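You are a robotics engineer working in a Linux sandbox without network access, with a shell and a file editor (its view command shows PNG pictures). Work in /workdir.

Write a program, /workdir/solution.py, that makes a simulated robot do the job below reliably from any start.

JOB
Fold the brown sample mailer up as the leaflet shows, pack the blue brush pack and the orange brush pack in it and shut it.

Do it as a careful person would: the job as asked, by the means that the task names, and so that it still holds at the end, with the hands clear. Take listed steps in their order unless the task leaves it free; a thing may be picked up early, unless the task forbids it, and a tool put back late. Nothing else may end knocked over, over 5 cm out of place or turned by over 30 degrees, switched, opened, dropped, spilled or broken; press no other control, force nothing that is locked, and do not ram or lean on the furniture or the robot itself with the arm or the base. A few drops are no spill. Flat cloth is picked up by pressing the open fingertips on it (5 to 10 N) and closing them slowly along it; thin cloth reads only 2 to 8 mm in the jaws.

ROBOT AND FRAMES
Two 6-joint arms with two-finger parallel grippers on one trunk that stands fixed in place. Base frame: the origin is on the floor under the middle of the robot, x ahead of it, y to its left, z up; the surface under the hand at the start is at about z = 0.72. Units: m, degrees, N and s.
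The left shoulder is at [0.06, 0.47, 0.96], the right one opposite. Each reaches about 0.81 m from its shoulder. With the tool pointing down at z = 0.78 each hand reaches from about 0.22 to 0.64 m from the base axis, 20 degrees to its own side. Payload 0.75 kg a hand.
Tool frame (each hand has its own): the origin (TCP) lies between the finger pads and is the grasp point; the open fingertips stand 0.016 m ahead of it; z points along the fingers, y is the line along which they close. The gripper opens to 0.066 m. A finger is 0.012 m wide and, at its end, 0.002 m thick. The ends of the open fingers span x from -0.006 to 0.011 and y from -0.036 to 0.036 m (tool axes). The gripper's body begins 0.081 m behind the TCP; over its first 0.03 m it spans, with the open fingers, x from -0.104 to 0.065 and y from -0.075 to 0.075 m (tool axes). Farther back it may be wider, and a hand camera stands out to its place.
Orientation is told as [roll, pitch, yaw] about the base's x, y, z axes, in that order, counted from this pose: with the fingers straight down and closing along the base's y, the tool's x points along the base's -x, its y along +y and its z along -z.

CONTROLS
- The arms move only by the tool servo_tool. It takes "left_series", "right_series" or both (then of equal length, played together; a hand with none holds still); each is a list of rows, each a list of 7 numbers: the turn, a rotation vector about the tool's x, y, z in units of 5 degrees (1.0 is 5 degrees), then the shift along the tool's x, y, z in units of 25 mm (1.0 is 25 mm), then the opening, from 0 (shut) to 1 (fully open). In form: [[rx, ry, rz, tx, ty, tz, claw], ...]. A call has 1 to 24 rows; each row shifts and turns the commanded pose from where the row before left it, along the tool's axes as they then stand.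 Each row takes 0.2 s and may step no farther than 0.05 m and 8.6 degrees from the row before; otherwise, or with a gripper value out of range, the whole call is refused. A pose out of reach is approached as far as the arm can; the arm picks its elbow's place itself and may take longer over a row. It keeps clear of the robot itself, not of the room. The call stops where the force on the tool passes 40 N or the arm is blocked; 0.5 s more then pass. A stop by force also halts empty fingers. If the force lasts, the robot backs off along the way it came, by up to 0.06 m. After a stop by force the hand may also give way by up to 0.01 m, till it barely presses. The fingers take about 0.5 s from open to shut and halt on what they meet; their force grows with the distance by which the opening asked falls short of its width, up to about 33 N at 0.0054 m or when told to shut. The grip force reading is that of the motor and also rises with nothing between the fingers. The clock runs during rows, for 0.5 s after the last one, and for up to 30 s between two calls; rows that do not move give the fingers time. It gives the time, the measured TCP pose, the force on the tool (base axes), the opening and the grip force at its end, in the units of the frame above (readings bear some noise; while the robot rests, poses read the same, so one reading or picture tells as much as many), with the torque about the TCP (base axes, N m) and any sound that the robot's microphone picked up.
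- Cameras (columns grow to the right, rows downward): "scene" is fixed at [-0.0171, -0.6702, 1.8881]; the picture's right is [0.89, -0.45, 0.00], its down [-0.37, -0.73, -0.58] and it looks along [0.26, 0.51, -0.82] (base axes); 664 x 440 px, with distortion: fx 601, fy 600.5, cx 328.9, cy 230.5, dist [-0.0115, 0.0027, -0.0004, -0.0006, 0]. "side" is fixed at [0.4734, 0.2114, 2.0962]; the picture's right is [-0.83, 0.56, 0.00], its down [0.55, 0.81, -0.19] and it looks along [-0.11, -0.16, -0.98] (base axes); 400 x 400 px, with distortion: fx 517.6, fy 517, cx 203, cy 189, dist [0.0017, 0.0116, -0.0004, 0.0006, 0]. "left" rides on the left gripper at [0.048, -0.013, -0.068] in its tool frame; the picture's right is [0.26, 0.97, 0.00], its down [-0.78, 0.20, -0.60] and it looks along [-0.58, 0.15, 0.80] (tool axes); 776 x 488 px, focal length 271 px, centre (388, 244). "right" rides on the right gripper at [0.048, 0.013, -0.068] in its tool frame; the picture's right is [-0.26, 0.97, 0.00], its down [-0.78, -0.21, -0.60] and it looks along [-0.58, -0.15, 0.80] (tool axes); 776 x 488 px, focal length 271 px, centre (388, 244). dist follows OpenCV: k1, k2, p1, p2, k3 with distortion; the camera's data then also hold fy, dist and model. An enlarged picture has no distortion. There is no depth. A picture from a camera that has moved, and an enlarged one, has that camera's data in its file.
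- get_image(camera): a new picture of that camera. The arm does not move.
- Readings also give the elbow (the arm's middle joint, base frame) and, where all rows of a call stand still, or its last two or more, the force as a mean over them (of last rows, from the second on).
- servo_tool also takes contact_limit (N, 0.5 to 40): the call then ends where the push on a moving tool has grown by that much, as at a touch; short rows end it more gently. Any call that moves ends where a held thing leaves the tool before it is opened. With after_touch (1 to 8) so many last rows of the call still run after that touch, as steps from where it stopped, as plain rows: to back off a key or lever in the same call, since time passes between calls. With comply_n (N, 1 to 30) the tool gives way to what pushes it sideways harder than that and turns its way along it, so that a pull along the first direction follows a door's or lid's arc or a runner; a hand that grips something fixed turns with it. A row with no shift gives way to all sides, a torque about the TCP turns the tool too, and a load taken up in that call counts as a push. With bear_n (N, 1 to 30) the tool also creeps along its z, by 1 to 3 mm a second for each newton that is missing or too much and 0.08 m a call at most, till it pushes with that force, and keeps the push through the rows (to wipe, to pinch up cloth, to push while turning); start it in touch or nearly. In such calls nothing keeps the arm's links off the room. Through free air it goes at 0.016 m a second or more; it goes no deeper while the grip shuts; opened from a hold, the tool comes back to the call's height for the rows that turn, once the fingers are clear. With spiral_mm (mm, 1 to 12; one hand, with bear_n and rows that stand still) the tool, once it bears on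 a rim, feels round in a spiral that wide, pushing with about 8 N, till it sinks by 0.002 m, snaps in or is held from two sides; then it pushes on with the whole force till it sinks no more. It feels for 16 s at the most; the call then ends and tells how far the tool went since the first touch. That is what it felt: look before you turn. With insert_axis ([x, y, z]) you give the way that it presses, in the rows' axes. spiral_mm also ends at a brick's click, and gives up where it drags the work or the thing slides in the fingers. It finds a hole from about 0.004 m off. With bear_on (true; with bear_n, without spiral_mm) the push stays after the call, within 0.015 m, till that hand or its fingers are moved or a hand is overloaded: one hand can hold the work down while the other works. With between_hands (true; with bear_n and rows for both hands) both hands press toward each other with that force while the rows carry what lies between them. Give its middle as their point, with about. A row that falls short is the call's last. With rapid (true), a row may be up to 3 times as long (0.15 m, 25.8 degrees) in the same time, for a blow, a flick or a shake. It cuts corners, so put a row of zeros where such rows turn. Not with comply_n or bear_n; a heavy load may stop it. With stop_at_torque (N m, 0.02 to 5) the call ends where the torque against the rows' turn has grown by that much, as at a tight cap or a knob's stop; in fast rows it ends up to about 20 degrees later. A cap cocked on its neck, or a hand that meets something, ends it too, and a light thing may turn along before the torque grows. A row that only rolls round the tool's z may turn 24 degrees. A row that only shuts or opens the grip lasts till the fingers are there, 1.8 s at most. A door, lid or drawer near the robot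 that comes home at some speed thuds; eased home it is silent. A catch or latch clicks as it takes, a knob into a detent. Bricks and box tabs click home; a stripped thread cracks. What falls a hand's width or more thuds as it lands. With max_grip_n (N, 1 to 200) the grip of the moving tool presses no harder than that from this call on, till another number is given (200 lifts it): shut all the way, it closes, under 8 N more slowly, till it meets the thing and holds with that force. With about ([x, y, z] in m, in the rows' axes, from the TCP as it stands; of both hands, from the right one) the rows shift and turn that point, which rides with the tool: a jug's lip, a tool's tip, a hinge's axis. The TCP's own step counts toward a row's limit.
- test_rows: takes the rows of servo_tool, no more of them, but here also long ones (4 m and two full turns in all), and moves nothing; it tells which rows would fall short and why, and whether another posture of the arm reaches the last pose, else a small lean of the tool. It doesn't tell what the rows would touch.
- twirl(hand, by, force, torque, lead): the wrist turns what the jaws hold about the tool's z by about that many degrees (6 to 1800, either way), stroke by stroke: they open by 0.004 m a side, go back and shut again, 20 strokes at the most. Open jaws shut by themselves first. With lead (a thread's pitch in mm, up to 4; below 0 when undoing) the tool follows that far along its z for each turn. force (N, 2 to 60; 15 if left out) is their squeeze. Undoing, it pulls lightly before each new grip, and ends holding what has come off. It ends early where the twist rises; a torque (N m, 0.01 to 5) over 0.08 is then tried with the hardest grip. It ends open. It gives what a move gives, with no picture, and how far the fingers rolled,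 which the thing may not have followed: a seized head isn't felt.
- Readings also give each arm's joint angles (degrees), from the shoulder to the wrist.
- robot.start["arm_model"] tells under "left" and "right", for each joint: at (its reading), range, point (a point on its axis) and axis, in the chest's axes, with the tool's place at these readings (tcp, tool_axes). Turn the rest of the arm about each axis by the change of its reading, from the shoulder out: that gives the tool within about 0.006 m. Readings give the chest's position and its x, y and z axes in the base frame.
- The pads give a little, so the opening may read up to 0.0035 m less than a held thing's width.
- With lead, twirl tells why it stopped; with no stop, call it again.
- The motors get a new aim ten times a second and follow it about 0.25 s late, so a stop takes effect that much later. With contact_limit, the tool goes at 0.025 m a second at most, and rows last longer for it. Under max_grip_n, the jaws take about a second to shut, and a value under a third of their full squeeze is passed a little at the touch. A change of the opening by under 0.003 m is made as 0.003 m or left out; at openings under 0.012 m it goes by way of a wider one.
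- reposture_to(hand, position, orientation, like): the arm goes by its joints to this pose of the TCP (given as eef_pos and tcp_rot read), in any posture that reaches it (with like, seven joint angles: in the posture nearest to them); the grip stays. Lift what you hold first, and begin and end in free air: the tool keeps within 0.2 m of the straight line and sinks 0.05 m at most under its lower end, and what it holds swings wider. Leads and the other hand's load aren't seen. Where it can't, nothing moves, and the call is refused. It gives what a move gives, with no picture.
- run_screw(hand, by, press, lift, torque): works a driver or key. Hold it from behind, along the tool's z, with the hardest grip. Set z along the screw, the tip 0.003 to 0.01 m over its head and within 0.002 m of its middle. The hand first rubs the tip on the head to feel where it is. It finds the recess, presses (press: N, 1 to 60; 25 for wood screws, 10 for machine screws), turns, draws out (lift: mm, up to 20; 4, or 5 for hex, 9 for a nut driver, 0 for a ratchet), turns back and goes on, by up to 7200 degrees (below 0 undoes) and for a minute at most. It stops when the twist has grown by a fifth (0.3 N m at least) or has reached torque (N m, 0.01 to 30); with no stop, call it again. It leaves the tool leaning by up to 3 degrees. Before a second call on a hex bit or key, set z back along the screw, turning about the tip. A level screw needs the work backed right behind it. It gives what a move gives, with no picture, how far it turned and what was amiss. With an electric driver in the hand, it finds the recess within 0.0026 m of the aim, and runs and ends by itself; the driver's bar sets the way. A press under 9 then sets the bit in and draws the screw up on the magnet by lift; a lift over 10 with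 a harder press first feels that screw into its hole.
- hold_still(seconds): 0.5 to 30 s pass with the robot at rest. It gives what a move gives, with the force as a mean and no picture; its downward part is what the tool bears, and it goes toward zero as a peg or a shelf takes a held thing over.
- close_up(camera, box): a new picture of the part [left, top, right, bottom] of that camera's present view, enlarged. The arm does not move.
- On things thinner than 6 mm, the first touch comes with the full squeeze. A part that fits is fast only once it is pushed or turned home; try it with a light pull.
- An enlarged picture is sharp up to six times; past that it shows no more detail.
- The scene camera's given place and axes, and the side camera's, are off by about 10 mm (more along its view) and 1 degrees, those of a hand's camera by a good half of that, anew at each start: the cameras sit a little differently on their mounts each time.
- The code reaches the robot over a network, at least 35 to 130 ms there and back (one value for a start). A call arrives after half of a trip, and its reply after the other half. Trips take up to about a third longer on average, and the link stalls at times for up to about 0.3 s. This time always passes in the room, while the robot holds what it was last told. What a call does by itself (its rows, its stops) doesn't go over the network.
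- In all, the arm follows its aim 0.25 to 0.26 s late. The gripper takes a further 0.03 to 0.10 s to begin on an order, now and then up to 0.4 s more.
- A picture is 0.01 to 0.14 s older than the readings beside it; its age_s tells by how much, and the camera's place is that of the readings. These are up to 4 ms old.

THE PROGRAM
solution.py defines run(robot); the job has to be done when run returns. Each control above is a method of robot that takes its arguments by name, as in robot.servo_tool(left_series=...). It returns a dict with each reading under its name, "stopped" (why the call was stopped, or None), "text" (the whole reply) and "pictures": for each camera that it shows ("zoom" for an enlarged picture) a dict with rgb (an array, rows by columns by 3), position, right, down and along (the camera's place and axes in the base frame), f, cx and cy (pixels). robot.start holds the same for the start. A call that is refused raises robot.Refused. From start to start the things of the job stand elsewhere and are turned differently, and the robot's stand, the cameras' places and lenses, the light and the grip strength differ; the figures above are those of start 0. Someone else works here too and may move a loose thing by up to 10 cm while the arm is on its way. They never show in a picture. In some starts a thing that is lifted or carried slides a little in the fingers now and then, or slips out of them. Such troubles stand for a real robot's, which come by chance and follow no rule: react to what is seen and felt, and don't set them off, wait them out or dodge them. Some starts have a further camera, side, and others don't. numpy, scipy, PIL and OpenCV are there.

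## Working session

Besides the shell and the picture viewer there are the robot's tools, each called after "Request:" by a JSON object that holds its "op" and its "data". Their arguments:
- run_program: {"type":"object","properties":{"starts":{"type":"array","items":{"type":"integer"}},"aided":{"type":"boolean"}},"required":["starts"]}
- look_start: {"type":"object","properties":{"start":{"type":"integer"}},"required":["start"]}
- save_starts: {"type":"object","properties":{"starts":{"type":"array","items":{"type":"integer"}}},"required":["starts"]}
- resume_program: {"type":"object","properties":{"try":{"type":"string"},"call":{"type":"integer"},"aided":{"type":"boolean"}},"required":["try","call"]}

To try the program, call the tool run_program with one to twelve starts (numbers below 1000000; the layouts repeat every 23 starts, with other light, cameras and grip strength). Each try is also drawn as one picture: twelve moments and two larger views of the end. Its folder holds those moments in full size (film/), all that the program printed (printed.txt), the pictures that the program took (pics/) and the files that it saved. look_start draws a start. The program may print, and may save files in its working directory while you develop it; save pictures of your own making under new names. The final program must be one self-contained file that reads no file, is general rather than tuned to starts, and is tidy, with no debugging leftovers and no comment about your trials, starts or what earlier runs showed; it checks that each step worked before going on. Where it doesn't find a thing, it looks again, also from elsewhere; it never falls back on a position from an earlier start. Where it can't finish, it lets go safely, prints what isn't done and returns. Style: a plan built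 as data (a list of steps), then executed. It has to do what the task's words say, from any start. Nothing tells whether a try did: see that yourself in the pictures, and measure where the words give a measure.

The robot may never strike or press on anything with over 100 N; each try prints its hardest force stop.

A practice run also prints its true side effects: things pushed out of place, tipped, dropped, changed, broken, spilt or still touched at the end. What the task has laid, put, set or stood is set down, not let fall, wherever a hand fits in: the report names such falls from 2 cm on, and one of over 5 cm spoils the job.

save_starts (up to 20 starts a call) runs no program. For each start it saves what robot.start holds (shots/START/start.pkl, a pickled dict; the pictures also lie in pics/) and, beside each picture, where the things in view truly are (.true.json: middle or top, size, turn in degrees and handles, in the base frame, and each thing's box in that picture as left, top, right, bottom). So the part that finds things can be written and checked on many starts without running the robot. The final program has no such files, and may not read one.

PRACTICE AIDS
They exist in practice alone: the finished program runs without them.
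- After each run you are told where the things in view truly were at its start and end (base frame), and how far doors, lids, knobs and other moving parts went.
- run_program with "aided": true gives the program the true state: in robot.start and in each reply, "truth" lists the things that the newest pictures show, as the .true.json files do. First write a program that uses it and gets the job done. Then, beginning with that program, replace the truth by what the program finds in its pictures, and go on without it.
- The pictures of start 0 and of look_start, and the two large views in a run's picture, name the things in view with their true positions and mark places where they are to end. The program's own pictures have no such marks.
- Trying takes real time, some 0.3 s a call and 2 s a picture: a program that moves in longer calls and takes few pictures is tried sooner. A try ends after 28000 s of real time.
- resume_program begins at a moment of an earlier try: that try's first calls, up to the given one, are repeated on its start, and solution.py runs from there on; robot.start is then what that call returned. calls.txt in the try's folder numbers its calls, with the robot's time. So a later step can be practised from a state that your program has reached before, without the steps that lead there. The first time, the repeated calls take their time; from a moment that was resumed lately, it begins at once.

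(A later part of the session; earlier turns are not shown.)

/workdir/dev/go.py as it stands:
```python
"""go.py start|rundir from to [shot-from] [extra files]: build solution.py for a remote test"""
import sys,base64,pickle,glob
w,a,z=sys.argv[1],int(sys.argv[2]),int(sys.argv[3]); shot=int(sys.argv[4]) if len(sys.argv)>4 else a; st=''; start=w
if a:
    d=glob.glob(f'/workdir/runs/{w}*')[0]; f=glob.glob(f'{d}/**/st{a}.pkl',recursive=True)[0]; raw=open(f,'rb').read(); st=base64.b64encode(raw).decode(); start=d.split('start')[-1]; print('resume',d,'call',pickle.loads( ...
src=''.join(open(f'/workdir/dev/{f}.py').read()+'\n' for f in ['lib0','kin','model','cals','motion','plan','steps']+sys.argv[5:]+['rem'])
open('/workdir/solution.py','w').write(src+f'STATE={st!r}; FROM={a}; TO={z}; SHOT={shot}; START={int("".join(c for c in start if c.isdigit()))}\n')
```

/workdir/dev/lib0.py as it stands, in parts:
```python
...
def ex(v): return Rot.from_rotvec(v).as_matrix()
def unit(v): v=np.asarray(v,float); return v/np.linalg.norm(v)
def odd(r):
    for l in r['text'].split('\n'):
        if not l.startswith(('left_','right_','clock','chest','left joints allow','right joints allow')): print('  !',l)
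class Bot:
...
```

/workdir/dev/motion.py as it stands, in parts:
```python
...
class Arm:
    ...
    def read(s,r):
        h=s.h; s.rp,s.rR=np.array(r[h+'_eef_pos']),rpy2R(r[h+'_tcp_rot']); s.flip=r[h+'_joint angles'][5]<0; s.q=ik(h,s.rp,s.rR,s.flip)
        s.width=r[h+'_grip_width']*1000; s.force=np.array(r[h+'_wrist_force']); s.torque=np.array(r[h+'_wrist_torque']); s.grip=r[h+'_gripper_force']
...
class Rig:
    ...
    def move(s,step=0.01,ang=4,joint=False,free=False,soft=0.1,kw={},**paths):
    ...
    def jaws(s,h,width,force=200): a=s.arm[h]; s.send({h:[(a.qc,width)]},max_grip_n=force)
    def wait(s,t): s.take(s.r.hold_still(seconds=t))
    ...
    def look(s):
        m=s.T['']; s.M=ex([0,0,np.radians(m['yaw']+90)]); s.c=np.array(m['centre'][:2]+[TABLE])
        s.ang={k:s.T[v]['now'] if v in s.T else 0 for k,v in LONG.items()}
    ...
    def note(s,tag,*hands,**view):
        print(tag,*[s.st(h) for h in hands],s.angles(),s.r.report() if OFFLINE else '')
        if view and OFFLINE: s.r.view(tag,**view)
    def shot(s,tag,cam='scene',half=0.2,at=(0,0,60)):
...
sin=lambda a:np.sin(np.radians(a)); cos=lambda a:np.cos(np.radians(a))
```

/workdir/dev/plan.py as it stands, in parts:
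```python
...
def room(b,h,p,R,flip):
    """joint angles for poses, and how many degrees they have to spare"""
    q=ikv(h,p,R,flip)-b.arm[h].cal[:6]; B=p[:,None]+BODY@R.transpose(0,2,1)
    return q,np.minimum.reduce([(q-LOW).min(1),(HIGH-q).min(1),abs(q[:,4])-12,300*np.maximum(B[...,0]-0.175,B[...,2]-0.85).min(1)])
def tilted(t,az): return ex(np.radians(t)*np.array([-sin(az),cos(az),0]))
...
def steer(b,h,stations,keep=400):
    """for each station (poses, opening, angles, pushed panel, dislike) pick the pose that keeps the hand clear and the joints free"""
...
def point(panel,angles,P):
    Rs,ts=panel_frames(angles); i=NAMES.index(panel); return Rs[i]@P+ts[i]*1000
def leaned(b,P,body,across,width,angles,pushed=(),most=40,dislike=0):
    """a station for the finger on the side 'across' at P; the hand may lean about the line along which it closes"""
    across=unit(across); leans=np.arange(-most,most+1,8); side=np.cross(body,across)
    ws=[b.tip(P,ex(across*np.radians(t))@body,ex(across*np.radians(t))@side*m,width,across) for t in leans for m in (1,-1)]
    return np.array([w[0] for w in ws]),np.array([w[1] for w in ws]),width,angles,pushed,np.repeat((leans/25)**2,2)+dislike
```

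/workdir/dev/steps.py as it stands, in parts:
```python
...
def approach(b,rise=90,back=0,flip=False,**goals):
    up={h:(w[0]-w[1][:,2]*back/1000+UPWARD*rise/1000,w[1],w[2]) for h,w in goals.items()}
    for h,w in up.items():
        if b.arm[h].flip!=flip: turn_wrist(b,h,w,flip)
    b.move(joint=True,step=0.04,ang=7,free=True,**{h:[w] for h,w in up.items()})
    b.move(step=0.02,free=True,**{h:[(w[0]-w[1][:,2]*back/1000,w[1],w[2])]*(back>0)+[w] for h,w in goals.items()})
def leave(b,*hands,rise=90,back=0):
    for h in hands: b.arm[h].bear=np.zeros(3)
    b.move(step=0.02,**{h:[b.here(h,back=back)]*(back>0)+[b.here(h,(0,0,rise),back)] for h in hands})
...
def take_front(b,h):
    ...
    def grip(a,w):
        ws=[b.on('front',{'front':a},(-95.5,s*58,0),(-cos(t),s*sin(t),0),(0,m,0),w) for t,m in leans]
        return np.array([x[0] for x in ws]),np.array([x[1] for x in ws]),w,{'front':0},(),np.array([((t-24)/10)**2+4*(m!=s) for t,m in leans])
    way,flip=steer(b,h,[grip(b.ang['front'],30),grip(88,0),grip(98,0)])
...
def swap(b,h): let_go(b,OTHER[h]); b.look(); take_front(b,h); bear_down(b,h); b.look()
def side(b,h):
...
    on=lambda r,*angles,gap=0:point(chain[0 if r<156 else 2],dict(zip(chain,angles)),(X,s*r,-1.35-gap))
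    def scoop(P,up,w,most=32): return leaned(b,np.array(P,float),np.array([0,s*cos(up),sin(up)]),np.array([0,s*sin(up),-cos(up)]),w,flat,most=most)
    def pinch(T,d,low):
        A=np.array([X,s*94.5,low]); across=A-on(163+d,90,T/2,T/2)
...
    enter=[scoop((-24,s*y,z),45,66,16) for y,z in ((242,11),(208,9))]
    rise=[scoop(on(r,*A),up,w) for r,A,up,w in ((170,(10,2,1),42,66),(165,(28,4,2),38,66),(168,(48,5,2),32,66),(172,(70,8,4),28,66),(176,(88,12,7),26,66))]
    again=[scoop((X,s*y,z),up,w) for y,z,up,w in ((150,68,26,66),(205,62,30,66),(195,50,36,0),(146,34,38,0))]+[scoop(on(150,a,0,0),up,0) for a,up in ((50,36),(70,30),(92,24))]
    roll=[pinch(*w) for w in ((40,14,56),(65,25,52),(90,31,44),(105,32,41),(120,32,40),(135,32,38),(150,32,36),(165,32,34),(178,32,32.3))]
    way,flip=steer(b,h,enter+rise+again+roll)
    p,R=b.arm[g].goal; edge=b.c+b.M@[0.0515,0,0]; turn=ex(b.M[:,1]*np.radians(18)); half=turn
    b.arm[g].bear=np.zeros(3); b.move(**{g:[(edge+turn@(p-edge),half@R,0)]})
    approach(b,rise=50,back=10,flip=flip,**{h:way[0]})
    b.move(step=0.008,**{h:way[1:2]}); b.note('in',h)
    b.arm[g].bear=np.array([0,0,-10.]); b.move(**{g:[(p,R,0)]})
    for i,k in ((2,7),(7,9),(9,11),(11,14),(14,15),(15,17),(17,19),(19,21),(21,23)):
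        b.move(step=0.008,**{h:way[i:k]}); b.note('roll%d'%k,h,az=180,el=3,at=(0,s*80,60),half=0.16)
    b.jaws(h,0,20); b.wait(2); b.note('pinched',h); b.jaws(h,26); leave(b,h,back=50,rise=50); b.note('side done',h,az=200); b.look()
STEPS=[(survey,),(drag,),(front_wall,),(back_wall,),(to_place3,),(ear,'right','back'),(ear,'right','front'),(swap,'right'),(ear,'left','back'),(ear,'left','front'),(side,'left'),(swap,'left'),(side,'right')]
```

View /workdir/pics/m.png

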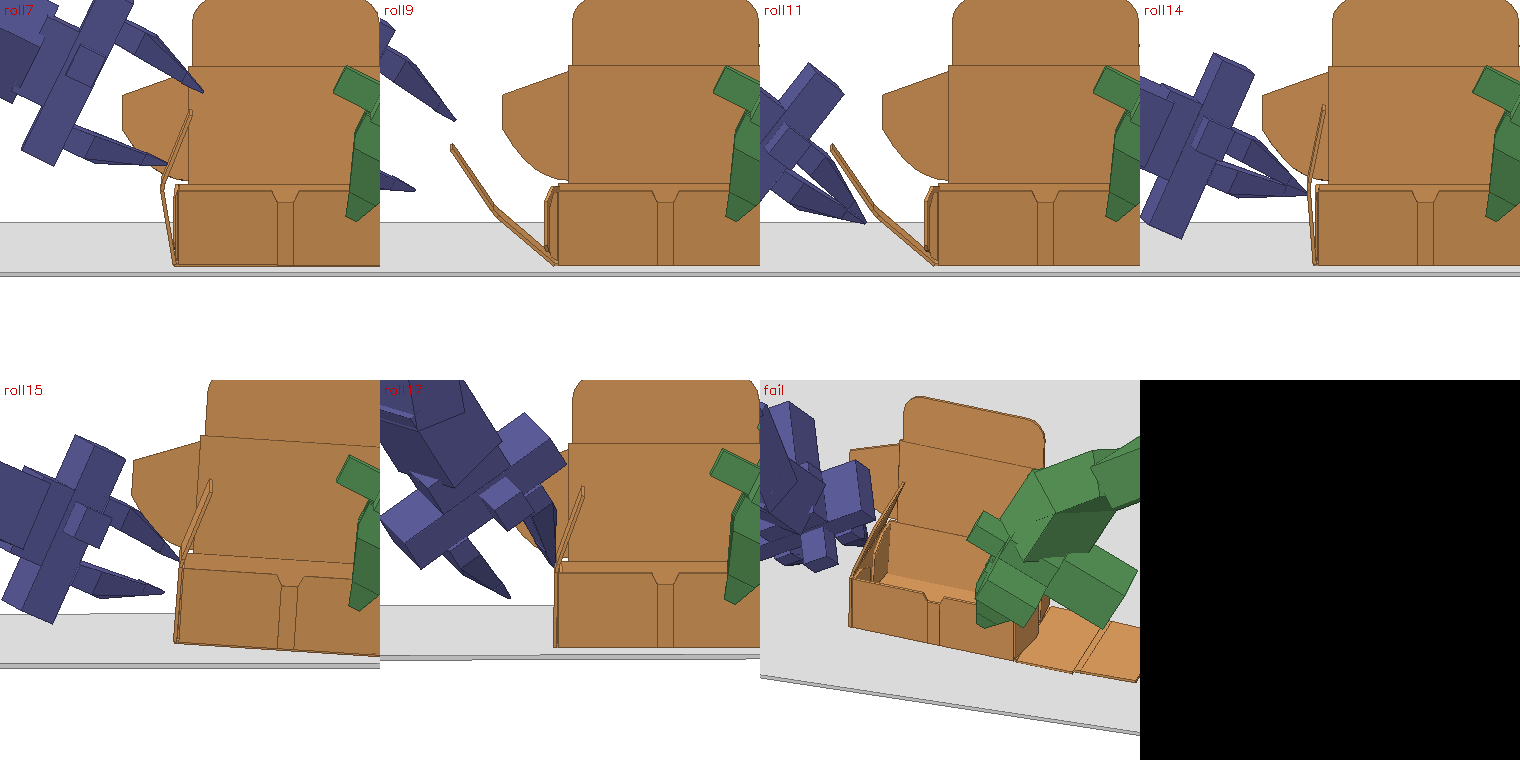

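```bash
cd /workdir/dev; python3 - <<'E'
s=open('steps.py').read()
i=s.index('def side'); j=s.index('STEPS=')
s=s[:i]+'''def side(b,h):
    s=SIDE[h]; X=6; n=h[0].upper(); chain=[k+n for k in ('outer','top','inner')]; g=OTHER[h]; flat=dict.fromkeys(chain,0)
    on=lambda r,*angles:point(chain[2],dict(zip(chain,angles)),(X,s*r,-1.35))
    def finger(which,P,up,w,most=32): return leaned(b,np.array(P,float),np.array([0,s*cos(up),sin(up)]),which*np.array([0,-s*sin(up),cos(up)]),w,flat,most=most)
    def pinch(T,d,low):
        A=np.array([X,s*94.5,low]); across=A-on(163+d,90,T/2,T/2)
        return leaned(b,A,unit(np.cross([s,0,0],across)),across,np.linalg.norm(across),{**flat,'fear'+n:0,'bear'+n:0},most=32)
    enter=[finger(-1,(-24,s*y,z),45,66,16) for y,z in ((242,11),(208,9))]
    rise=[finger(-1,on(r,*A),up,66) for r,A,up in ((170,(10,2,1),42),(165,(28,4,2),38),(168,(48,5,2),32),(172,(70,8,4),28),(176,(86,12,7),26))]
    again=[finger(-1,(X,s*y,z),up,w) for y,z,up,w in ((150,68,26,66),(205,62,30,66),(208,40,30,32),(175,30,30,32))]+[finger(1,on(r,*A),up,32) for r,A,up in ((176,(46,9,6),30),(178,(68,12,8),27),(181,(86,18,12),24))]
    roll=[pinch(*w) for w in ((45,21,52),(68,27,50),(90,31,44),(105,32,41),(120,32,40),(135,32,38),(150,32,36),(165,32,34),(178,32,32.3))]
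    way,flip=steer(b,h,enter+rise+again+roll)
    p,R=b.arm[g].goal; edge=b.c+b.M@[0.0515,0,0]; turn=ex(b.M[:,1]*np.radians(18))
    b.arm[g].bear=np.zeros(3); b.move(**{g:[(edge+turn@(p-edge),turn@R,0)]})
    approach(b,rise=50,back=10,flip=flip,**{h:way[0]}); b.note('before',h)
    b.move(step=0.008,**{h:way[1:2]}); b.note('in',h)
    b.arm[g].bear=np.array([0,0,-10.]); b.move(**{g:[(p,R,0)]})
    for i,k in ((2,7),(7,11),(11,14),(14,15),(15,17),(17,19),(19,21),(21,23)):
        b.move(step=0.008,**{h:way[i:k]}); b.note('roll%d'%k,h,az=180,el=3,at=(0,s*80,60),half=0.16)
    b.shot('rolled',h); b.jaws(h,0,20); b.wait(2); b.note('pinched',h); b.jaws(h,26); leave(b,h,back=50,rise=50); b.note('side done',h,az=200); b.look()
'''+s[j:]
s=s.replace("((t-24)/10)**2","((t-18)/10)**2")
open('steps.py','w').write(s)
E
python3 drv.py 12 7 13 | sed -n '/== 10/,$p' | cut -c1-200; python3 drv.py 12 10 13 mu_f=0.35 | grep -E "^(side|fail|  !)" | cut -c1-100;  python3 drv.py 12 10 13 mu_f=1.1 | grep -E "^(side|fail|  !)"| cut -c1-100; python3 go.py 038 4 13 9
```

```text
== 10 side left t=300 calls=126
   steer 60 True [18, 16, 20, 27, 35, 43, 31, 45, 62, 28, 18, 23, 36, 31, 21, 18, 18, 11, 13, 13, 12, 10, 7] (45,90,-0) (52,90,-0) (64,90,-0) (60,99,7) (63,99,7) (51,121,18) (37,151,12) (32,177,1)
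before l[-24 219  34] F[0 0 0] w66 front=87 back=80 lid=3 |m [1 1] 0 t19 R.tipp>front:43 R.tipm>front:44
in l[-24 185  32] F[-1  2  0] w66 outerL=0 |m [2 1] 0 t20 R.tipp>front:42 R.tipm>front:50 L.finp>innerL:2
roll7 l[  7  81 113] F[0 1 0] w66 front=88 lid=4 fearL=88 bearL=87 outerL=81 topL=18 innerL=12 |m [-5 -3] 0 t0 R.tipp>front:55 R.tipm>front:43 L.tipp>innerL:4 L.finp>innerL:1
roll11 l[  6 167  44] F[0 0 0] w32 back=83 fearL=83 bearL=77 outerL=41 topL=9 innerL=6 |m [-5 -3] 0 t0 R.tipp>front:33 R.tipm>front:33 L.tipp>innerL:2
roll14 l[ 7 97 73] F[0 1 0] w32 back=80 fearL=88 bearL=87 outerL=81 topL=23 innerL=17 |m [-5 -3] 0 t0 R.tipp>front:33 R.tipm>front:33 L.tipm>innerL:2
roll15 l[ 7 86 70] F[0 2 2] w39 bearL=88 outerL=87 topL=26 innerL=20 |m [-5 -3] 0 t0 R.tipp>front:33 R.tipm>front:33 L.tipm>innerL:2 L.tipp>outerL:1
roll17 l[ 7 76 58] F[0 1 2] w45 back=81 fearL=89 bearL=89 outerL=90 topL=51 innerL=38 |m [-5 -3] -0 t0 R.tipp>front:33 R.tipm>front:33 L.tipp>outerL:1 L.tipm>innerL:2
roll19 l[ 8 75 50] F[0 1 3] w38 outerL=89 topL=66 innerL=53 |m [-5 -3] -0 t0 R.tipp>front:33 R.tipm>front:33 L.tipm>innerL:2 L.tipp>outerL:1
roll21 l[ 8 80 41] F[0 0 4] w25 outerL=88 topL=81 innerL=69 |m [-4 -3] -0 t0 R.tipp>front:33 R.tipm>front:33 L.tipp>outerL:3 L.tipm>innerL:4
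roll23 l[ 8 87 36] F[ 1 -2  3] w11 back=82 outerL=89 topL=90 innerL=87 |m [-5 -3] 0 t0 R.tipp>front:33 R.tipm>front:33 L.tipp>outerL:5 L.tipm>innerL:4
  ! click
pinched l[ 8 88 35] F[ 1 -3  6] w9 back=83 topL=93 |m [-4 -3] -0 t0 R.tipp>front:34 R.tipm>front:35 L.tipp>outerL:22 L.tipm>innerL:22
side done l[-21  90 125] F[0 0 0] w26 topL=90 innerL=90 |m [-4 -3] -0 t0 R.tipp>front:33 R.tipm>front:33 L.tipp>outerL:13 L.tipm>innerL:13
== 11 swap left t=347 calls=145
   steer 10 False [15, 14, 12] (13,112,89)
front gripped l[-55  56  45] F[0 0 0] w3 front=84 outerR=-1 |m [ 0 -3] -0 t1 L.tipp>front:41 L.tipm>front:44
== 12 side right t=370 calls=155
   steer 92 False [18, 16, 20, 27, 35, 43, 31, 44, 63, 31, 21, 26, 33, 22, 21, 10, 10, 15, 20, 13, 13, 10, 7] (45,-90,-0) (52,-90,-0) (64,-90,-0) (60,-90,-0) (63,-90,-0) (47,-90,-0) (31,-142,-9) (32,-
before r[ -24 -219   34] F[0 0 0] w66 front=88 lid=3 outerR=0 |m [5 0] 0 t18 L.tipp>front:41 L.tipm>front:46
in r[ -24 -185   32] F[0 0 0] w66  |m [5 0] 0 t18 L.tipp>front:33 L.tipm>front:35 R.finm>innerR:1
roll7 r[  8 -82 112] F[ 1 -1  0] w66 lid=5 fearR=88 bearR=87 outerR=81 topR=17 innerR=12 |m [0 3] 0 t0 L.tipp>front:41 L.tipm>front:37 R.finm>innerR:1 R.tipm>innerR:2
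roll11 r[   6 -167   44] F[0 0 0] w32 fearR=83 bearR=82 outerR=41 topR=9 innerR=6 |m [-1  3] 0 t0 L.tipp>front:35 L.tipm>front:35 R.tipm>innerR:2
roll14 r[  7 -97  73] F[ 1 -1  0] w32 fearR=88 bearR=88 outerR=81 topR=23 innerR=16 |m [-1  3] 0 t0 L.tipp>front:33 L.tipm>front:33 R.tipp>innerR:1
roll15 r[  7 -86  70] F[ 0 -2  2] w39 bearR=89 outerR=87 topR=26 innerR=21 |m [-1  3] 0 t0 L.tipp>front:33 L.tipm>front:33 R.tipp>innerR:1 R.tipm>outerR:1
roll17 r[  7 -76  60] F[ 0 -1  2] w45 fearR=90 bearR=90 outerR=90 topR=49 innerR=36 |m [-1  3] 0 t0 L.tipp>front:34 L.tipm>front:35 R.tipm>outerR:1 R.tipp>innerR:2
roll19 r[  7 -75  51] F[0 0 3] w38 topR=64 innerR=52 |m [-1  3] 0 t0 L.tipp>front:33 L.tipm>front:33 R.tipp>innerR:2 R.tipm>outerR:1
roll21 r[  8 -79  44] F[ 0 -1  5] w25 topR=79 innerR=66 |m [0 3] 0 t0 L.tipp>front:34 L.tipm>front:35 R.tipm>outerR:6 R.tipp>innerR:3
roll23 r[  6 -87  36] F[1 4 3] w11 outerR=89 topR=91 innerR=87 |m [-1  3] 0 t0 L.tipp>front:34 L.tipm>front:35 R.tipm>outerR:15 R.tipp>innerR:10
  ! click
pinched r[  5 -89  36] F[0 2 7] w9 topR=93 innerR=88 |m [-1  2] 0 t0 L.tipp>front:34 L.tipm>front:35 R.tipm>outerR:22 R.tipp>innerR:22
side done r[-21 -90 125] F[0 0 0] w26 topR=90 innerR=90 |m [-1  2] 0 t0 L.tipp>front:33 L.tipm>front:33 R.tipm>outerR:13 R.tipp>innerR:13
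  ! click
side done l[-21  90 125] F[0 0 0] w26  |m [-7 -3] 0 t0 R.tipp>front:34 R.tipm>front:33 L.tipp>outerL
  ! click
side done r[-21 -90 125] F[0 0 0] w26 topR=90 innerR=90 |m [-3  3] -0 t0 L.tipp>front:33 L.tipm>fron
  ! click
side done l[-21  90 125] F[0 0 0] w26 topL=90 innerL=91 |m [-2 -2] -0 t0 R.tipp>front:33 R.tipm>fron
  ! click
side done r[-21 -90 125] F[0 0 0] w26 topR=90 innerR=91 |m [-1  3] 0 t0 L.tipp>front:33 L.tipm>front
resume /workdir/runs/038_start12 call 90
```

Request:
{"op": "resume_program", "data": {"try": "038_start12", "call": 90, "aided": true}}

```text
start 12: the program ran to its end; ended at 217 s after 3 calls; force stops 0; side effects: none; picture: runs/039_start12/film.png
truly, at the start (base frame, m): brown sample mailer middle [0.359, 0.101, 0.721], turned -59.0 degrees; blue brush pack middle [0.473, -0.228, 0.733], turned -70.0 degrees; brown sample mailer inside top [0.362, 0.103, 0.723], turned -59.0 degrees; orange brush pack middle [0.398, -0.256, 0.733], turned -70.0 degrees; black sample tray middle [0.435, -0.242, 0.724], turned -160.0 degrees; brown sample mailer front wall middle [0.288, 0.058, 0.721], turned to 0.0 degrees (shut 90.0, open 0.0); brown sample mailer left outer wall middle [0.295, 0.208, 0.721], turned to -0.0 degrees (shut 90.0, open 0.0); brown sample mailer back wall middle [0.43, 0.143, 0.721], turned to -0.0 degrees (shut 90.0, open 0.0); brown sample mailer left front ear middle [0.231, 0.155, 0.721], turned to -0.0 degrees (shut 90.0, open 0.0); brown sample mailer left back ear middle [0.371, 0.239, 0.721], turned to 0.0 degrees (shut 90.0, open 0.0); brown sample mailer left wall top middle [0.277, 0.238, 0.721], turned to -0.0 degrees (shut 90.0, open 0.0); brown sample mailer right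 outer wall middle [0.423, -0.007, 0.721], turned to -0.0 degrees (shut 90.0, open 0.0); brown sample mailer right front ear middle [0.347, -0.038, 0.721], turned to -0.0 degrees (shut 90.0, open 0.0); brown sample mailer left inner wall middle [0.259, 0.267, 0.721], turned to -0.0 degrees (shut 90.0, open 0.0); brown sample mailer right back ear middle [0.487, 0.046, 0.721], turned to 0.0 degrees (shut 90.0, open 0.0); brown sample mailer right inner wall middle [0.459, -0.066, 0.721], turned to -0.0 degrees (shut 90.0, open 0.0)
truly, at the end (base frame, m): brown sample mailer middle [0.32, 0.183, 0.721], turned -89.0 degrees; blue brush pack middle [0.473, -0.228, 0.733], turned -70.0 degrees; brown sample mailer inside top [0.324, 0.183, 0.723], turned -89.0 degrees; orange brush pack middle [0.398, -0.256, 0.733], turned -70.0 degrees; brown sample mailer left lid wing middle [0.385, 0.289, 0.833], turned to 0.4 degrees (shut 90.0, open 0.0); brown sample mailer left back ear middle [0.375, 0.297, 0.751], turned to -2.4 degrees (shut 90.0, open 0.0); brown sample mailer tuck flap middle [0.396, 0.184, 0.911], turned to -0.0 degrees (shut 90.0, open 0.0); brown sample mailer lid middle [0.387, 0.184, 0.833], turned to 0.9 degrees (shut 90.0, open 0.0); brown sample mailer left wall top middle [0.317, 0.343, 0.722], turned to 0.5 degrees (shut 90.0, open 0.0); brown sample mailer left inner wall middle [0.317, 0.377, 0.722], turned to -0.0 degrees (shut 90.0, open 0.0); brown sample mailer left outer wall middle [0.318, 0.308, 0.722], turned to 0.0 degrees (shut 90.0, open 0.0); brown sample mailer left front ear middle [0.26, 0.294, 0.751], turned to -1.1 degrees (shut 90.0, open 0.0); brown sample mailer back wall middle [0.376, 0.184, 0.753], turned to 82.0 degrees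 (shut 90.0, open 0.0); brown sample mailer front wall middle [0.263, 0.182, 0.752], turned to 78.9 degrees (shut 90.0, open 0.0); brown sample mailer right lid wing middle [0.389, 0.079, 0.833], turned to 0.2 degrees (shut 90.0, open 0.0); brown sample mailer right back ear middle [0.378, 0.072, 0.751], turned to -0.7 degrees (shut 90.0, open 0.0)
truly, parts that move: brown sample mailer front wall turns from 90 (shut) to 0 (open) degrees: 0 at the start, 0 to 140 on the way, 78.9 at the end; brown sample mailer left outer wall turns from 90 (shut) to 0 (open) degrees: -0 at the start, -0.5 to 0.9 on the way, 0 at the end; brown sample mailer back wall turns from 90 (shut) to 0 (open) degrees: -0 at the start, -0 to 141.5 on the way, 82 at the end; brown sample mailer left front ear turns from 90 (shut) to 0 (open) degrees: -0 at the start, -7.2 to 0.1 on the way, -1.1 at the end; brown sample mailer left back ear turns from 90 (shut) to 0 (open) degrees: 0 at the start, -13.1 to 51.6 on the way, -2.4 at the end; brown sample mailer left wall top turns from 90 (shut) to 0 (open) degrees: -0 at the start, -0 to 0.5 on the way, 0.5 at the end; brown sample mailer right outer wall turns from 90 (shut) to 0 (open) degrees: -0 at the start, -1.8 to 0.2 on the way, 0 at the end; brown sample mailer right front ear turns from 90 (shut) to 0 (open) degrees: -0 at the start, -7.2 to -0 on the way, -1.1 at the end
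  ! 2.92 times; it has an f, cx and cy of its own
  ! 2.92 times; it has an f, cx and cy of its own
== 4 to_place3 213.1 90
Traceback (most recent call last):
  File "solution.py", line 508, in to_place3
    def to_place3(b): home(b,'right'); take_front(b,'left'); shift(b,'left',(0.34,0.12,0),(0.03,0.03,8))
                                       ~~~~~~~~~~^^^^^^^^^^
  File "solution.py", line 501, in take_front
    way,flip=steer(b,h,[grip(b.ang['front'],30),grip(88,0),grip(98,0)])
             ~~~~~^^^^^^^^^^^^^^^^^^^^^^^^^^^^^^^^^^^^^^^^^^^^^^^^^^^^^
  File "solution.py", line 352, in steer
    if not plans: raise Short('no way for the %s hand'%h)
                  ^^^^^^^^^^^^^^^^^^^^^^^^^^^^^^^^^^^^^^^
<run_path>.Short: no way for the left hand

fail l[ 75 154 175] F[ 1 -1 -1] w50 r[  97 -330  457] F[3 2 0] w0  |m [0 0] 0 t0
```

```bash
cd /workdir/dev; sed -i 's/B\[...,0\]-0.175,B\[...,2\]-0.85/B[...,0]-0.163,B[...,2]-0.838/' plan.py; sed -i "s/'left joints allow','right joints allow'))/'left joints allow','right joints allow')) and 'of its own' not in l/" lib0.py; python3 go.py 038 4 13 9
```

```text
resume /workdir/runs/038_start12 call 90
```

Request:
{"op": "resume_program", "data": {"try": "038_start12", "call": 90, "aided": true}}

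```text
start 12: the program ran to its end; ended at 497 s after 103 calls; force stops 0; side effects: mailer front is still touched; picture: runs/040_start12/film.png
truly, at the start (base frame, m): brown sample mailer middle [0.359, 0.101, 0.721], turned -59.0 degrees; blue brush pack middle [0.473, -0.228, 0.733], turned -70.0 degrees; brown sample mailer inside top [0.362, 0.103, 0.723], turned -59.0 degrees; orange brush pack middle [0.398, -0.256, 0.733], turned -70.0 degrees; black sample tray middle [0.435, -0.242, 0.724], turned -160.0 degrees; brown sample mailer front wall middle [0.288, 0.058, 0.721], turned to 0.0 degrees (shut 90.0, open 0.0); brown sample mailer left outer wall middle [0.295, 0.208, 0.721], turned to -0.0 degrees (shut 90.0, open 0.0); brown sample mailer back wall middle [0.43, 0.143, 0.721], turned to -0.0 degrees (shut 90.0, open 0.0); brown sample mailer left front ear middle [0.231, 0.155, 0.721], turned to -0.0 degrees (shut 90.0, open 0.0); brown sample mailer left back ear middle [0.371, 0.239, 0.721], turned to 0.0 degrees (shut 90.0, open 0.0); brown sample mailer left wall top middle [0.277, 0.238, 0.721], turned to -0.0 degrees (shut 90.0, open 0.0); brown sample mailer right outer wall middle [0.423, -0.007, 0.721], turned to -0.0 degrees (shut 90.0, open 0.0); brown sample mailer right front ear middle [0.347, -0.038, 0.721], turned to -0.0 degrees (shut 90.0, open 0.0); brown sample mailer left inner wall middle [0.259, 0.267, 0.721], turned to -0.0 degrees (shut 90.0, open 0.0); brown sample mailer right back ear middle [0.487, 0.046, 0.721], turned to 0.0 degrees (shut 90.0, open 0.0); brown sample mailer right inner wall middle [0.459, -0.066, 0.721], turned to -0.0 degrees (shut 90.0, open 0.0)
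truly, at the end (base frame, m): brown sample mailer middle [0.334, 0.1, 0.722], turned -87.0 degrees; blue brush pack middle [0.473, -0.228, 0.733], turned -70.0 degrees; brown sample mailer inside top [0.338, 0.1, 0.723], turned -87.0 degrees; orange brush pack middle [0.398, -0.256, 0.733], turned -70.0 degrees; brown sample mailer left front ear middle [0.299, 0.191, 0.753], turned to 83.4 degrees (shut 90.0, open 0.0); brown sample mailer front wall middle [0.281, 0.097, 0.753], turned to 86.7 degrees (shut 90.0, open 0.0); brown sample mailer left outer wall middle [0.329, 0.214, 0.745], turned to 48.4 degrees (shut 90.0, open 0.0); brown sample mailer left wall top middle [0.328, 0.237, 0.771], turned to 1.1 degrees (shut 90.0, open 0.0); brown sample mailer right inner wall middle [0.341, -0.06, 0.797], turned to -0.3 degrees (shut 90.0, open 0.0); brown sample mailer left back ear middle [0.378, 0.196, 0.759], turned to 78.0 degrees (shut 90.0, open 0.0); brown sample mailer left inner wall middle [0.327, 0.258, 0.798], turned to 3.7 degrees (shut 90.0, open 0.0); brown sample mailer right wall top middle [0.34, -0.038, 0.772], turned to 0.9 degrees (shut 90.0, open 0.0); brown sample mailer right lid wing middle [0.451, 0.0, 0.817], turned to -1.1 degrees (shut 90.0, open 0.0); brown sample mailer right front ear middle [0.307, 0.006, 0.754], turned to 84.1 degrees (shut 90.0, open 0.0); brown sample mailer right back ear middle [0.389, 0.001, 0.758], turned to 61.3 degrees (shut 90.0, open 0.0); brown sample mailer right outer wall middle [0.339, -0.015, 0.746], turned to 47.8 degrees (shut 90.0, open 0.0)
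truly, parts that move: brown sample mailer front wall turns from 90 (shut) to 0 (open) degrees: 0 at the start, 0 to 91.1 on the way, 86.7 at the end; brown sample mailer left outer wall turns from 90 (shut) to 0 (open) degrees: -0 at the start, -0 to 90.3 on the way, 48.4 at the end; brown sample mailer back wall turns from 90 (shut) to 0 (open) degrees: -0 at the start, -0 to 104.8 on the way, 72.5 at the end; brown sample mailer left front ear turns from 90 (shut) to 0 (open) degrees: -0 at the start, -1.1 to 145.2 on the way, 83.4 at the end; brown sample mailer left back ear turns from 90 (shut) to 0 (open) degrees: 0 at the start, -2.4 to 137.5 on the way, 78 at the end; brown sample mailer left wall top turns from 90 (shut) to 0 (open) degrees: -0 at the start, -13.8 to 12.9 on the way, 1.1 at the end; brown sample mailer right outer wall turns from 90 (shut) to 0 (open) degrees: -0 at the start, -6.8 to 91.4 on the way, 47.8 at the end; brown sample mailer right front ear turns from 90 (shut) to 0 (open) degrees: -0 at the start, -1.1 to 147.3 on the way, 84.1 at the end

in l[-23 185  32] F[ 1 -1  1] w66  |m [-4  1] 2 t20 
roll7 l[  6  80 117] F[-1  2 -3] w66 front=86 fearL=89 bearL=88 outerL=85 topL=4 innerL=3 |m [-3 -4] 1 t0 
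roll11 l[  4 168  45] F[-1  1  1] w32 fearL=84 bearL=78 outerL=31 topL=0 innerL=0 |m [-3 -4] 1 t0 
roll14 l[ 8 97 77] F[-2  4  8] w32 fearL=87 bearL=84 outerL=76 topL=-12 innerL=-11 |m [-3 -5] 0 t0 
roll15 l[ 6 89 69] F[-1  4 -3] w37 bearL=86 outerL=80 topL=-14 innerL=-12 |m [-3 -5] 0 t0 
roll17 l[ 9 77 60] F[ 3  1 -2] w46 fearL=88 outerL=82 topL=-1 innerL=-1 |m [-1 -6] 0 t0 
roll19 l[ 6 76 49] F[-4  3  6] w37 front=85 bearL=87 outerL=84 topL=1 innerL=1 |m [-1 -6] 0 t0 
roll21 l[14 79 52] F[ 1  4 17] w26 front=87 outerL=86 topL=5 innerL=6 |m [-1 -6] 0 t2 
roll23 l[17 83 52] F[ 3  3 21] w10 fearL=90 bearL=90 outerL=90 topL=3 innerL=3 |m [-1 -6] 0 t1 
pinched l[17 85 52] F[ 1  5 25] w5 topL=2 |m [-2 -6] 0 t1 
side done l[-10  88 132] F[ 0  1 -2] w26 back=73 fearL=88 bearL=86 outerL=80 topL=3 innerL=5 |m [-5 -5] 1 t0 
== 11 swap left 428.8 163
   steer 7 False [17, 16, 22] (15,126,88)
front gripped l[-59  56  45] F[-1  1  2] w2 front=80 fearL=84 bearL=78 outerL=50 topL=1 innerL=4 outerR=0 |m [0 0] 0 t0 
== 12 side right 446.2 172
   steer 49 False [18, 16, 20, 38, 53, 50, 42, 60, 63, 28, 18, 23, 35, 27, 14, 15, 15, 12, 24, 20, 18, 16, 16] (45,-90,-0) (52,-90,-0) (64,-90,-0) (60,-81,7) (63,-81,7) (47,-90,-0) (25,-130,-6) (16,-172,-1)
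before r[ -22 -215   45] F[-1 -2  1] w65 front=87 outerL=49 |m [5 1] 0 t18 
in r[ -15 -186   41] F[-1 -9  2] w66 front=91 fearL=87 outerR=4 topR=3 innerR=3 |m [9 8] 0 t13 
roll7 r[ 14 -79 128] F[-2 -3  2] w65 front=87 fearL=83 fearR=89 bearR=86 outerR=85 topR=6 innerR=4 |m [1 6] 2 t0 
roll11 r[  11 -162   57] F[-2 -2  2] w32 fearR=84 bearR=50 outerR=36 topR=1 innerR=1 |m [-2  5] 0 t0 
roll14 r[ 16 -93  88] F[-2 -4  3] w32 fearR=89 bearR=86 outerR=85 topR=-12 innerR=-15 |m [-1  6] 1 t0 
roll15 r[ 16 -84  84] F[-1 -5  3] w39 bearR=88 outerR=88 innerR=-13 |m [-1  6] 1 t0 
roll17 r[ 18 -72  79] F[-2 -3 -1] w45 fearR=90 bearR=90 outerR=90 topR=-1 innerR=-3 |m [-1  6] 2 t0 
roll19 r[ 20 -69  74] F[-3 -7 10] w39 fearR=94 |m [0 7] 2 t0 
roll21 r[ 22 -74  68] F[-2 -7 12] w25 fearR=99 topR=-0 |m [1 8] 3 t0 
roll23 r[ 23 -80  67] F[-2 -4 14] w10 front=86 fearR=90 topR=1 |m [1 9] 3 t0 
pinched r[ 23 -82  66] F[-3 -7 16] w3 fearR=105 bearR=92 outerR=91 topR=-2 |m [2 9] 3 t0 
side done r[  1 -88 147] F[ 0  0 -2] w26 front=87 fearR=84 bearR=61 outerR=48 topR=1 innerR=-0 |m [-2  6] 1 t0
```

```bash
cd /workdir; cat runs/040*/printed.txt | cut -c1-200 | head -70
```

```text
== 4 to_place3 213.1 90
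   steer 22 False [60, 47, 24] (12,160,89)
front gripped l[-59  58  44] F[-1  2  2] w2 back=81 |m [ 1 -1] 0 t0 
carried to [0.34 0.12 0.  ] l[-55  61  45] F[-3  4  6] w2 front=88 back=80 |m [-3  3] 0 t0 
== 5 ear right back 235.9 100
   steer 29 False [39, 18, 19, 20, 21, 20, 17, 15, 14, 10, 2, 12, 15, 16, 17, 42] (48,-94,-151) (48,-94,-167) (48,-94,179) (48,-94,179) (48,-94,179) (48,-94,179)
start r[  89 -150   73] F[-2 -2  2] w0  |m [ 0 -1] 0 t0 
ear in r[ 75 -75  53] F[  5 -23   7] w0 back=104 outerL=2 bearR=30 wingR=11 outerR=-7 topR=3 innerR=2 |m [14 15] 11 t2 
ear done r[  19 -133  132] F[ 2  2 -2] w0 front=89 back=82 outerL=1 bearR=13 wingR=-1 outerR=0 topR=1 |m [-5  1] -1 t0 
== 6 ear right front 270.4 109
   steer 9 False [32, 26, 20, 20, 20, 21, 21, 21, 21, 20, 10, 21, 21, 21, 25, 49] (56,-72,19) (48,-94,-15) (48,-94,-15) (48,-94,-15) (48,-94,-15) (48,-94,-15)
start r[ -75 -150   66] F[-2 -3  2] w0  |m [ 1 -1] 0 t0 
ear in r[-15 -53  46] F[-1 -2  2] w0 back=81 fearR=147 |m [4 0] 2 t0 
ear done r[  -8 -136  128] F[ 2  2 -2] w0 fearR=78 |m [ 1 -4] -1 t0 
== 7 swap right 298.7 117
   steer 5 False [26, 29, 30] (22,-113,-87)
front gripped r[-49 -49  65] F[-1 -2  2] w2 front=79 back=79 innerR=1 |m [13 -2] -1 t2 
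== 8 ear left back 318.5 126
   steer 10 False [37, 14, 15, 16, 21, 19, 24, 15, 16, 14, 10, 15, 17, 21, 19, 53] (48,63,129) (48,78,148) (40,108,-176) (48,110,-160) (48,110,-160) (48,110,-160)
start l[ 79 158  48] F[-4  1  2] w0 front=87 |m [0 1] 0 t0 
ear in l[22 62 24] F[-3  2  1] w0 back=74 bearL=136 |m [1 1] 0 t0 
ear done l[ 15 141 110] F[ 1  0 -3] w0 bearL=78 |m [1 1] 0 t0 
== 9 ear left front 348.4 133
   steer 4 False [43, 22, 18, 26, 27, 29, 29, 20, 17, 18, 14, 19, 17, 25, 33, 59] (56,86,-44) (48,94,-50) (48,94,-77) (48,94,-77) (48,94,-77) (48,94,-77)
start l[-83 160  48] F[-1  0  2] w0  |m [0 0] 0 t0 
ear in l[-26  63  25] F[-2  1  2] w0 fearL=145 |m [ 2 -2] -2 t0 
ear done l[-14 141 111] F[ 1  0 -2] w0 fearL=84 |m [ 2 -2] -2 t0 
== 10 side left 382.8 143
   steer 42 False [18, 16, 20, 38, 58, 52, 35, 67, 63, 31, 21, 26, 38, 32, 23, 14, 16, 11, 7, 15, 13, 12, 11] (45,90,0) (52,90,0) (64,90,0) (60,90,0) (63,90,0) (47,90,0) (21,112,3) (16,172,1)
before l[-24 218  33] F[-1  0  3] w66 front=84 outerR=1 |m [-4  1] 2 t21 
in l[-23 185  32] F[ 1 -1  1] w66  |m [-4  1] 2 t20 
roll7 l[  6  80 117] F[-1  2 -3] w66 front=86 fearL=89 bearL=88 outerL=85 topL=4 innerL=3 |m [-3 -4] 1 t0 
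roll11 l[  4 168  45] F[-1  1  1] w32 fearL=84 bearL=78 outerL=31 topL=0 innerL=0 |m [-3 -4] 1 t0 
roll14 l[ 8 97 77] F[-2  4  8] w32 fearL=87 bearL=84 outerL=76 topL=-12 innerL=-11 |m [-3 -5] 0 t0 
roll15 l[ 6 89 69] F[-1  4 -3] w37 bearL=86 outerL=80 topL=-14 innerL=-12 |m [-3 -5] 0 t0 
roll17 l[ 9 77 60] F[ 3  1 -2] w46 fearL=88 outerL=82 topL=-1 innerL=-1 |m [-1 -6] 0 t0 
roll19 l[ 6 76 49] F[-4  3  6] w37 front=85 bearL=87 outerL=84 topL=1 innerL=1 |m [-1 -6] 0 t0 
roll21 l[14 79 52] F[ 1  4 17] w26 front=87 outerL=86 topL=5 innerL=6 |m [-1 -6] 0 t2 
roll23 l[17 83 52] F[ 3  3 21] w10 fearL=90 bearL=90 outerL=90 topL=3 innerL=3 |m [-1 -6] 0 t1 
pinched l[17 85 52] F[ 1  5 25] w5 topL=2 |m [-2 -6] 0 t1 
side done l[-10  88 132] F[ 0  1 -2] w26 back=73 fearL=88 bearL=86 outerL=80 topL=3 innerL=5 |m [-5 -5] 1 t0 
== 11 swap left 428.8 163
   steer 7 False [17, 16, 22] (15,126,88)
front gripped l[-59  56  45] F[-1  1  2] w2 front=80 fearL=84 bearL=78 outerL=50 topL=1 innerL=4 outerR=0 |m [0 0] 0 t0 
== 12 side right 446.2 172
   steer 49 False [18, 16, 20, 38, 53, 50, 42, 60, 63, 28, 18, 23, 35, 27, 14, 15, 15, 12, 24, 20, 18, 16, 16] (45,-90,-0) (52,-90,-0) (64,-90,-0) (60,-81,7) (63,-81,7) (47,-90,-0) (25,-130,-6) (16,-1
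before r[ -22 -215   45] F[-1 -2  1] w65 front=87 outerL=49 |m [5 1] 0 t18 
in r[ -15 -186   41] F[-1 -9  2] w66 front=91 fearL=87 outerR=4 topR=3 innerR=3 |m [9 8] 0 t13 
roll7 r[ 14 -79 128] F[-2 -3  2] w65 front=87 fearL=83 fearR=89 bearR=86 outerR=85 topR=6 innerR=4 |m [1 6] 2 t0 
roll11 r[  11 -162   57] F[-2 -2  2] w32 fearR=84 bearR=50 outerR=36 topR=1 innerR=1 |m [-2  5] 0 t0 
roll14 r[ 16 -93  88] F[-2 -4  3] w32 fearR=89 bearR=86 outerR=85 topR=-12 innerR=-15 |m [-1  6] 1 t0 
roll15 r[ 16 -84  84] F[-1 -5  3] w39 bearR=88 outerR=88 innerR=-13 |m [-1  6] 1 t0 
roll17 r[ 18 -72  79] F[-2 -3 -1] w45 fearR=90 bearR=90 outerR=90 topR=-1 innerR=-3 |m [-1  6] 2 t0 
roll19 r[ 20 -69  74] F[-3 -7 10] w39 fearR=94 |m [0 7] 2 t0 
roll21 r[ 22 -74  68] F[-2 -7 12] w25 fearR=99 topR=-0 |m [1 8] 3 t0 
roll23 r[ 23 -80  67] F[-2 -4 14] w10 front=86 fearR=90 topR=1 |m [1 9] 3 t0 
pinched r[ 23 -82  66] F[-3 -7 16] w3 fearR=105 bearR=92 outerR=91 topR=-2 |m [2 9] 3 t0 
side done r[  1 -88 147] F[ 0  0 -2] w26 front=87 fearR=84 bearR=61 outerR=48 topR=1 innerR=-0 |m [-2  6] 1 t0 
```

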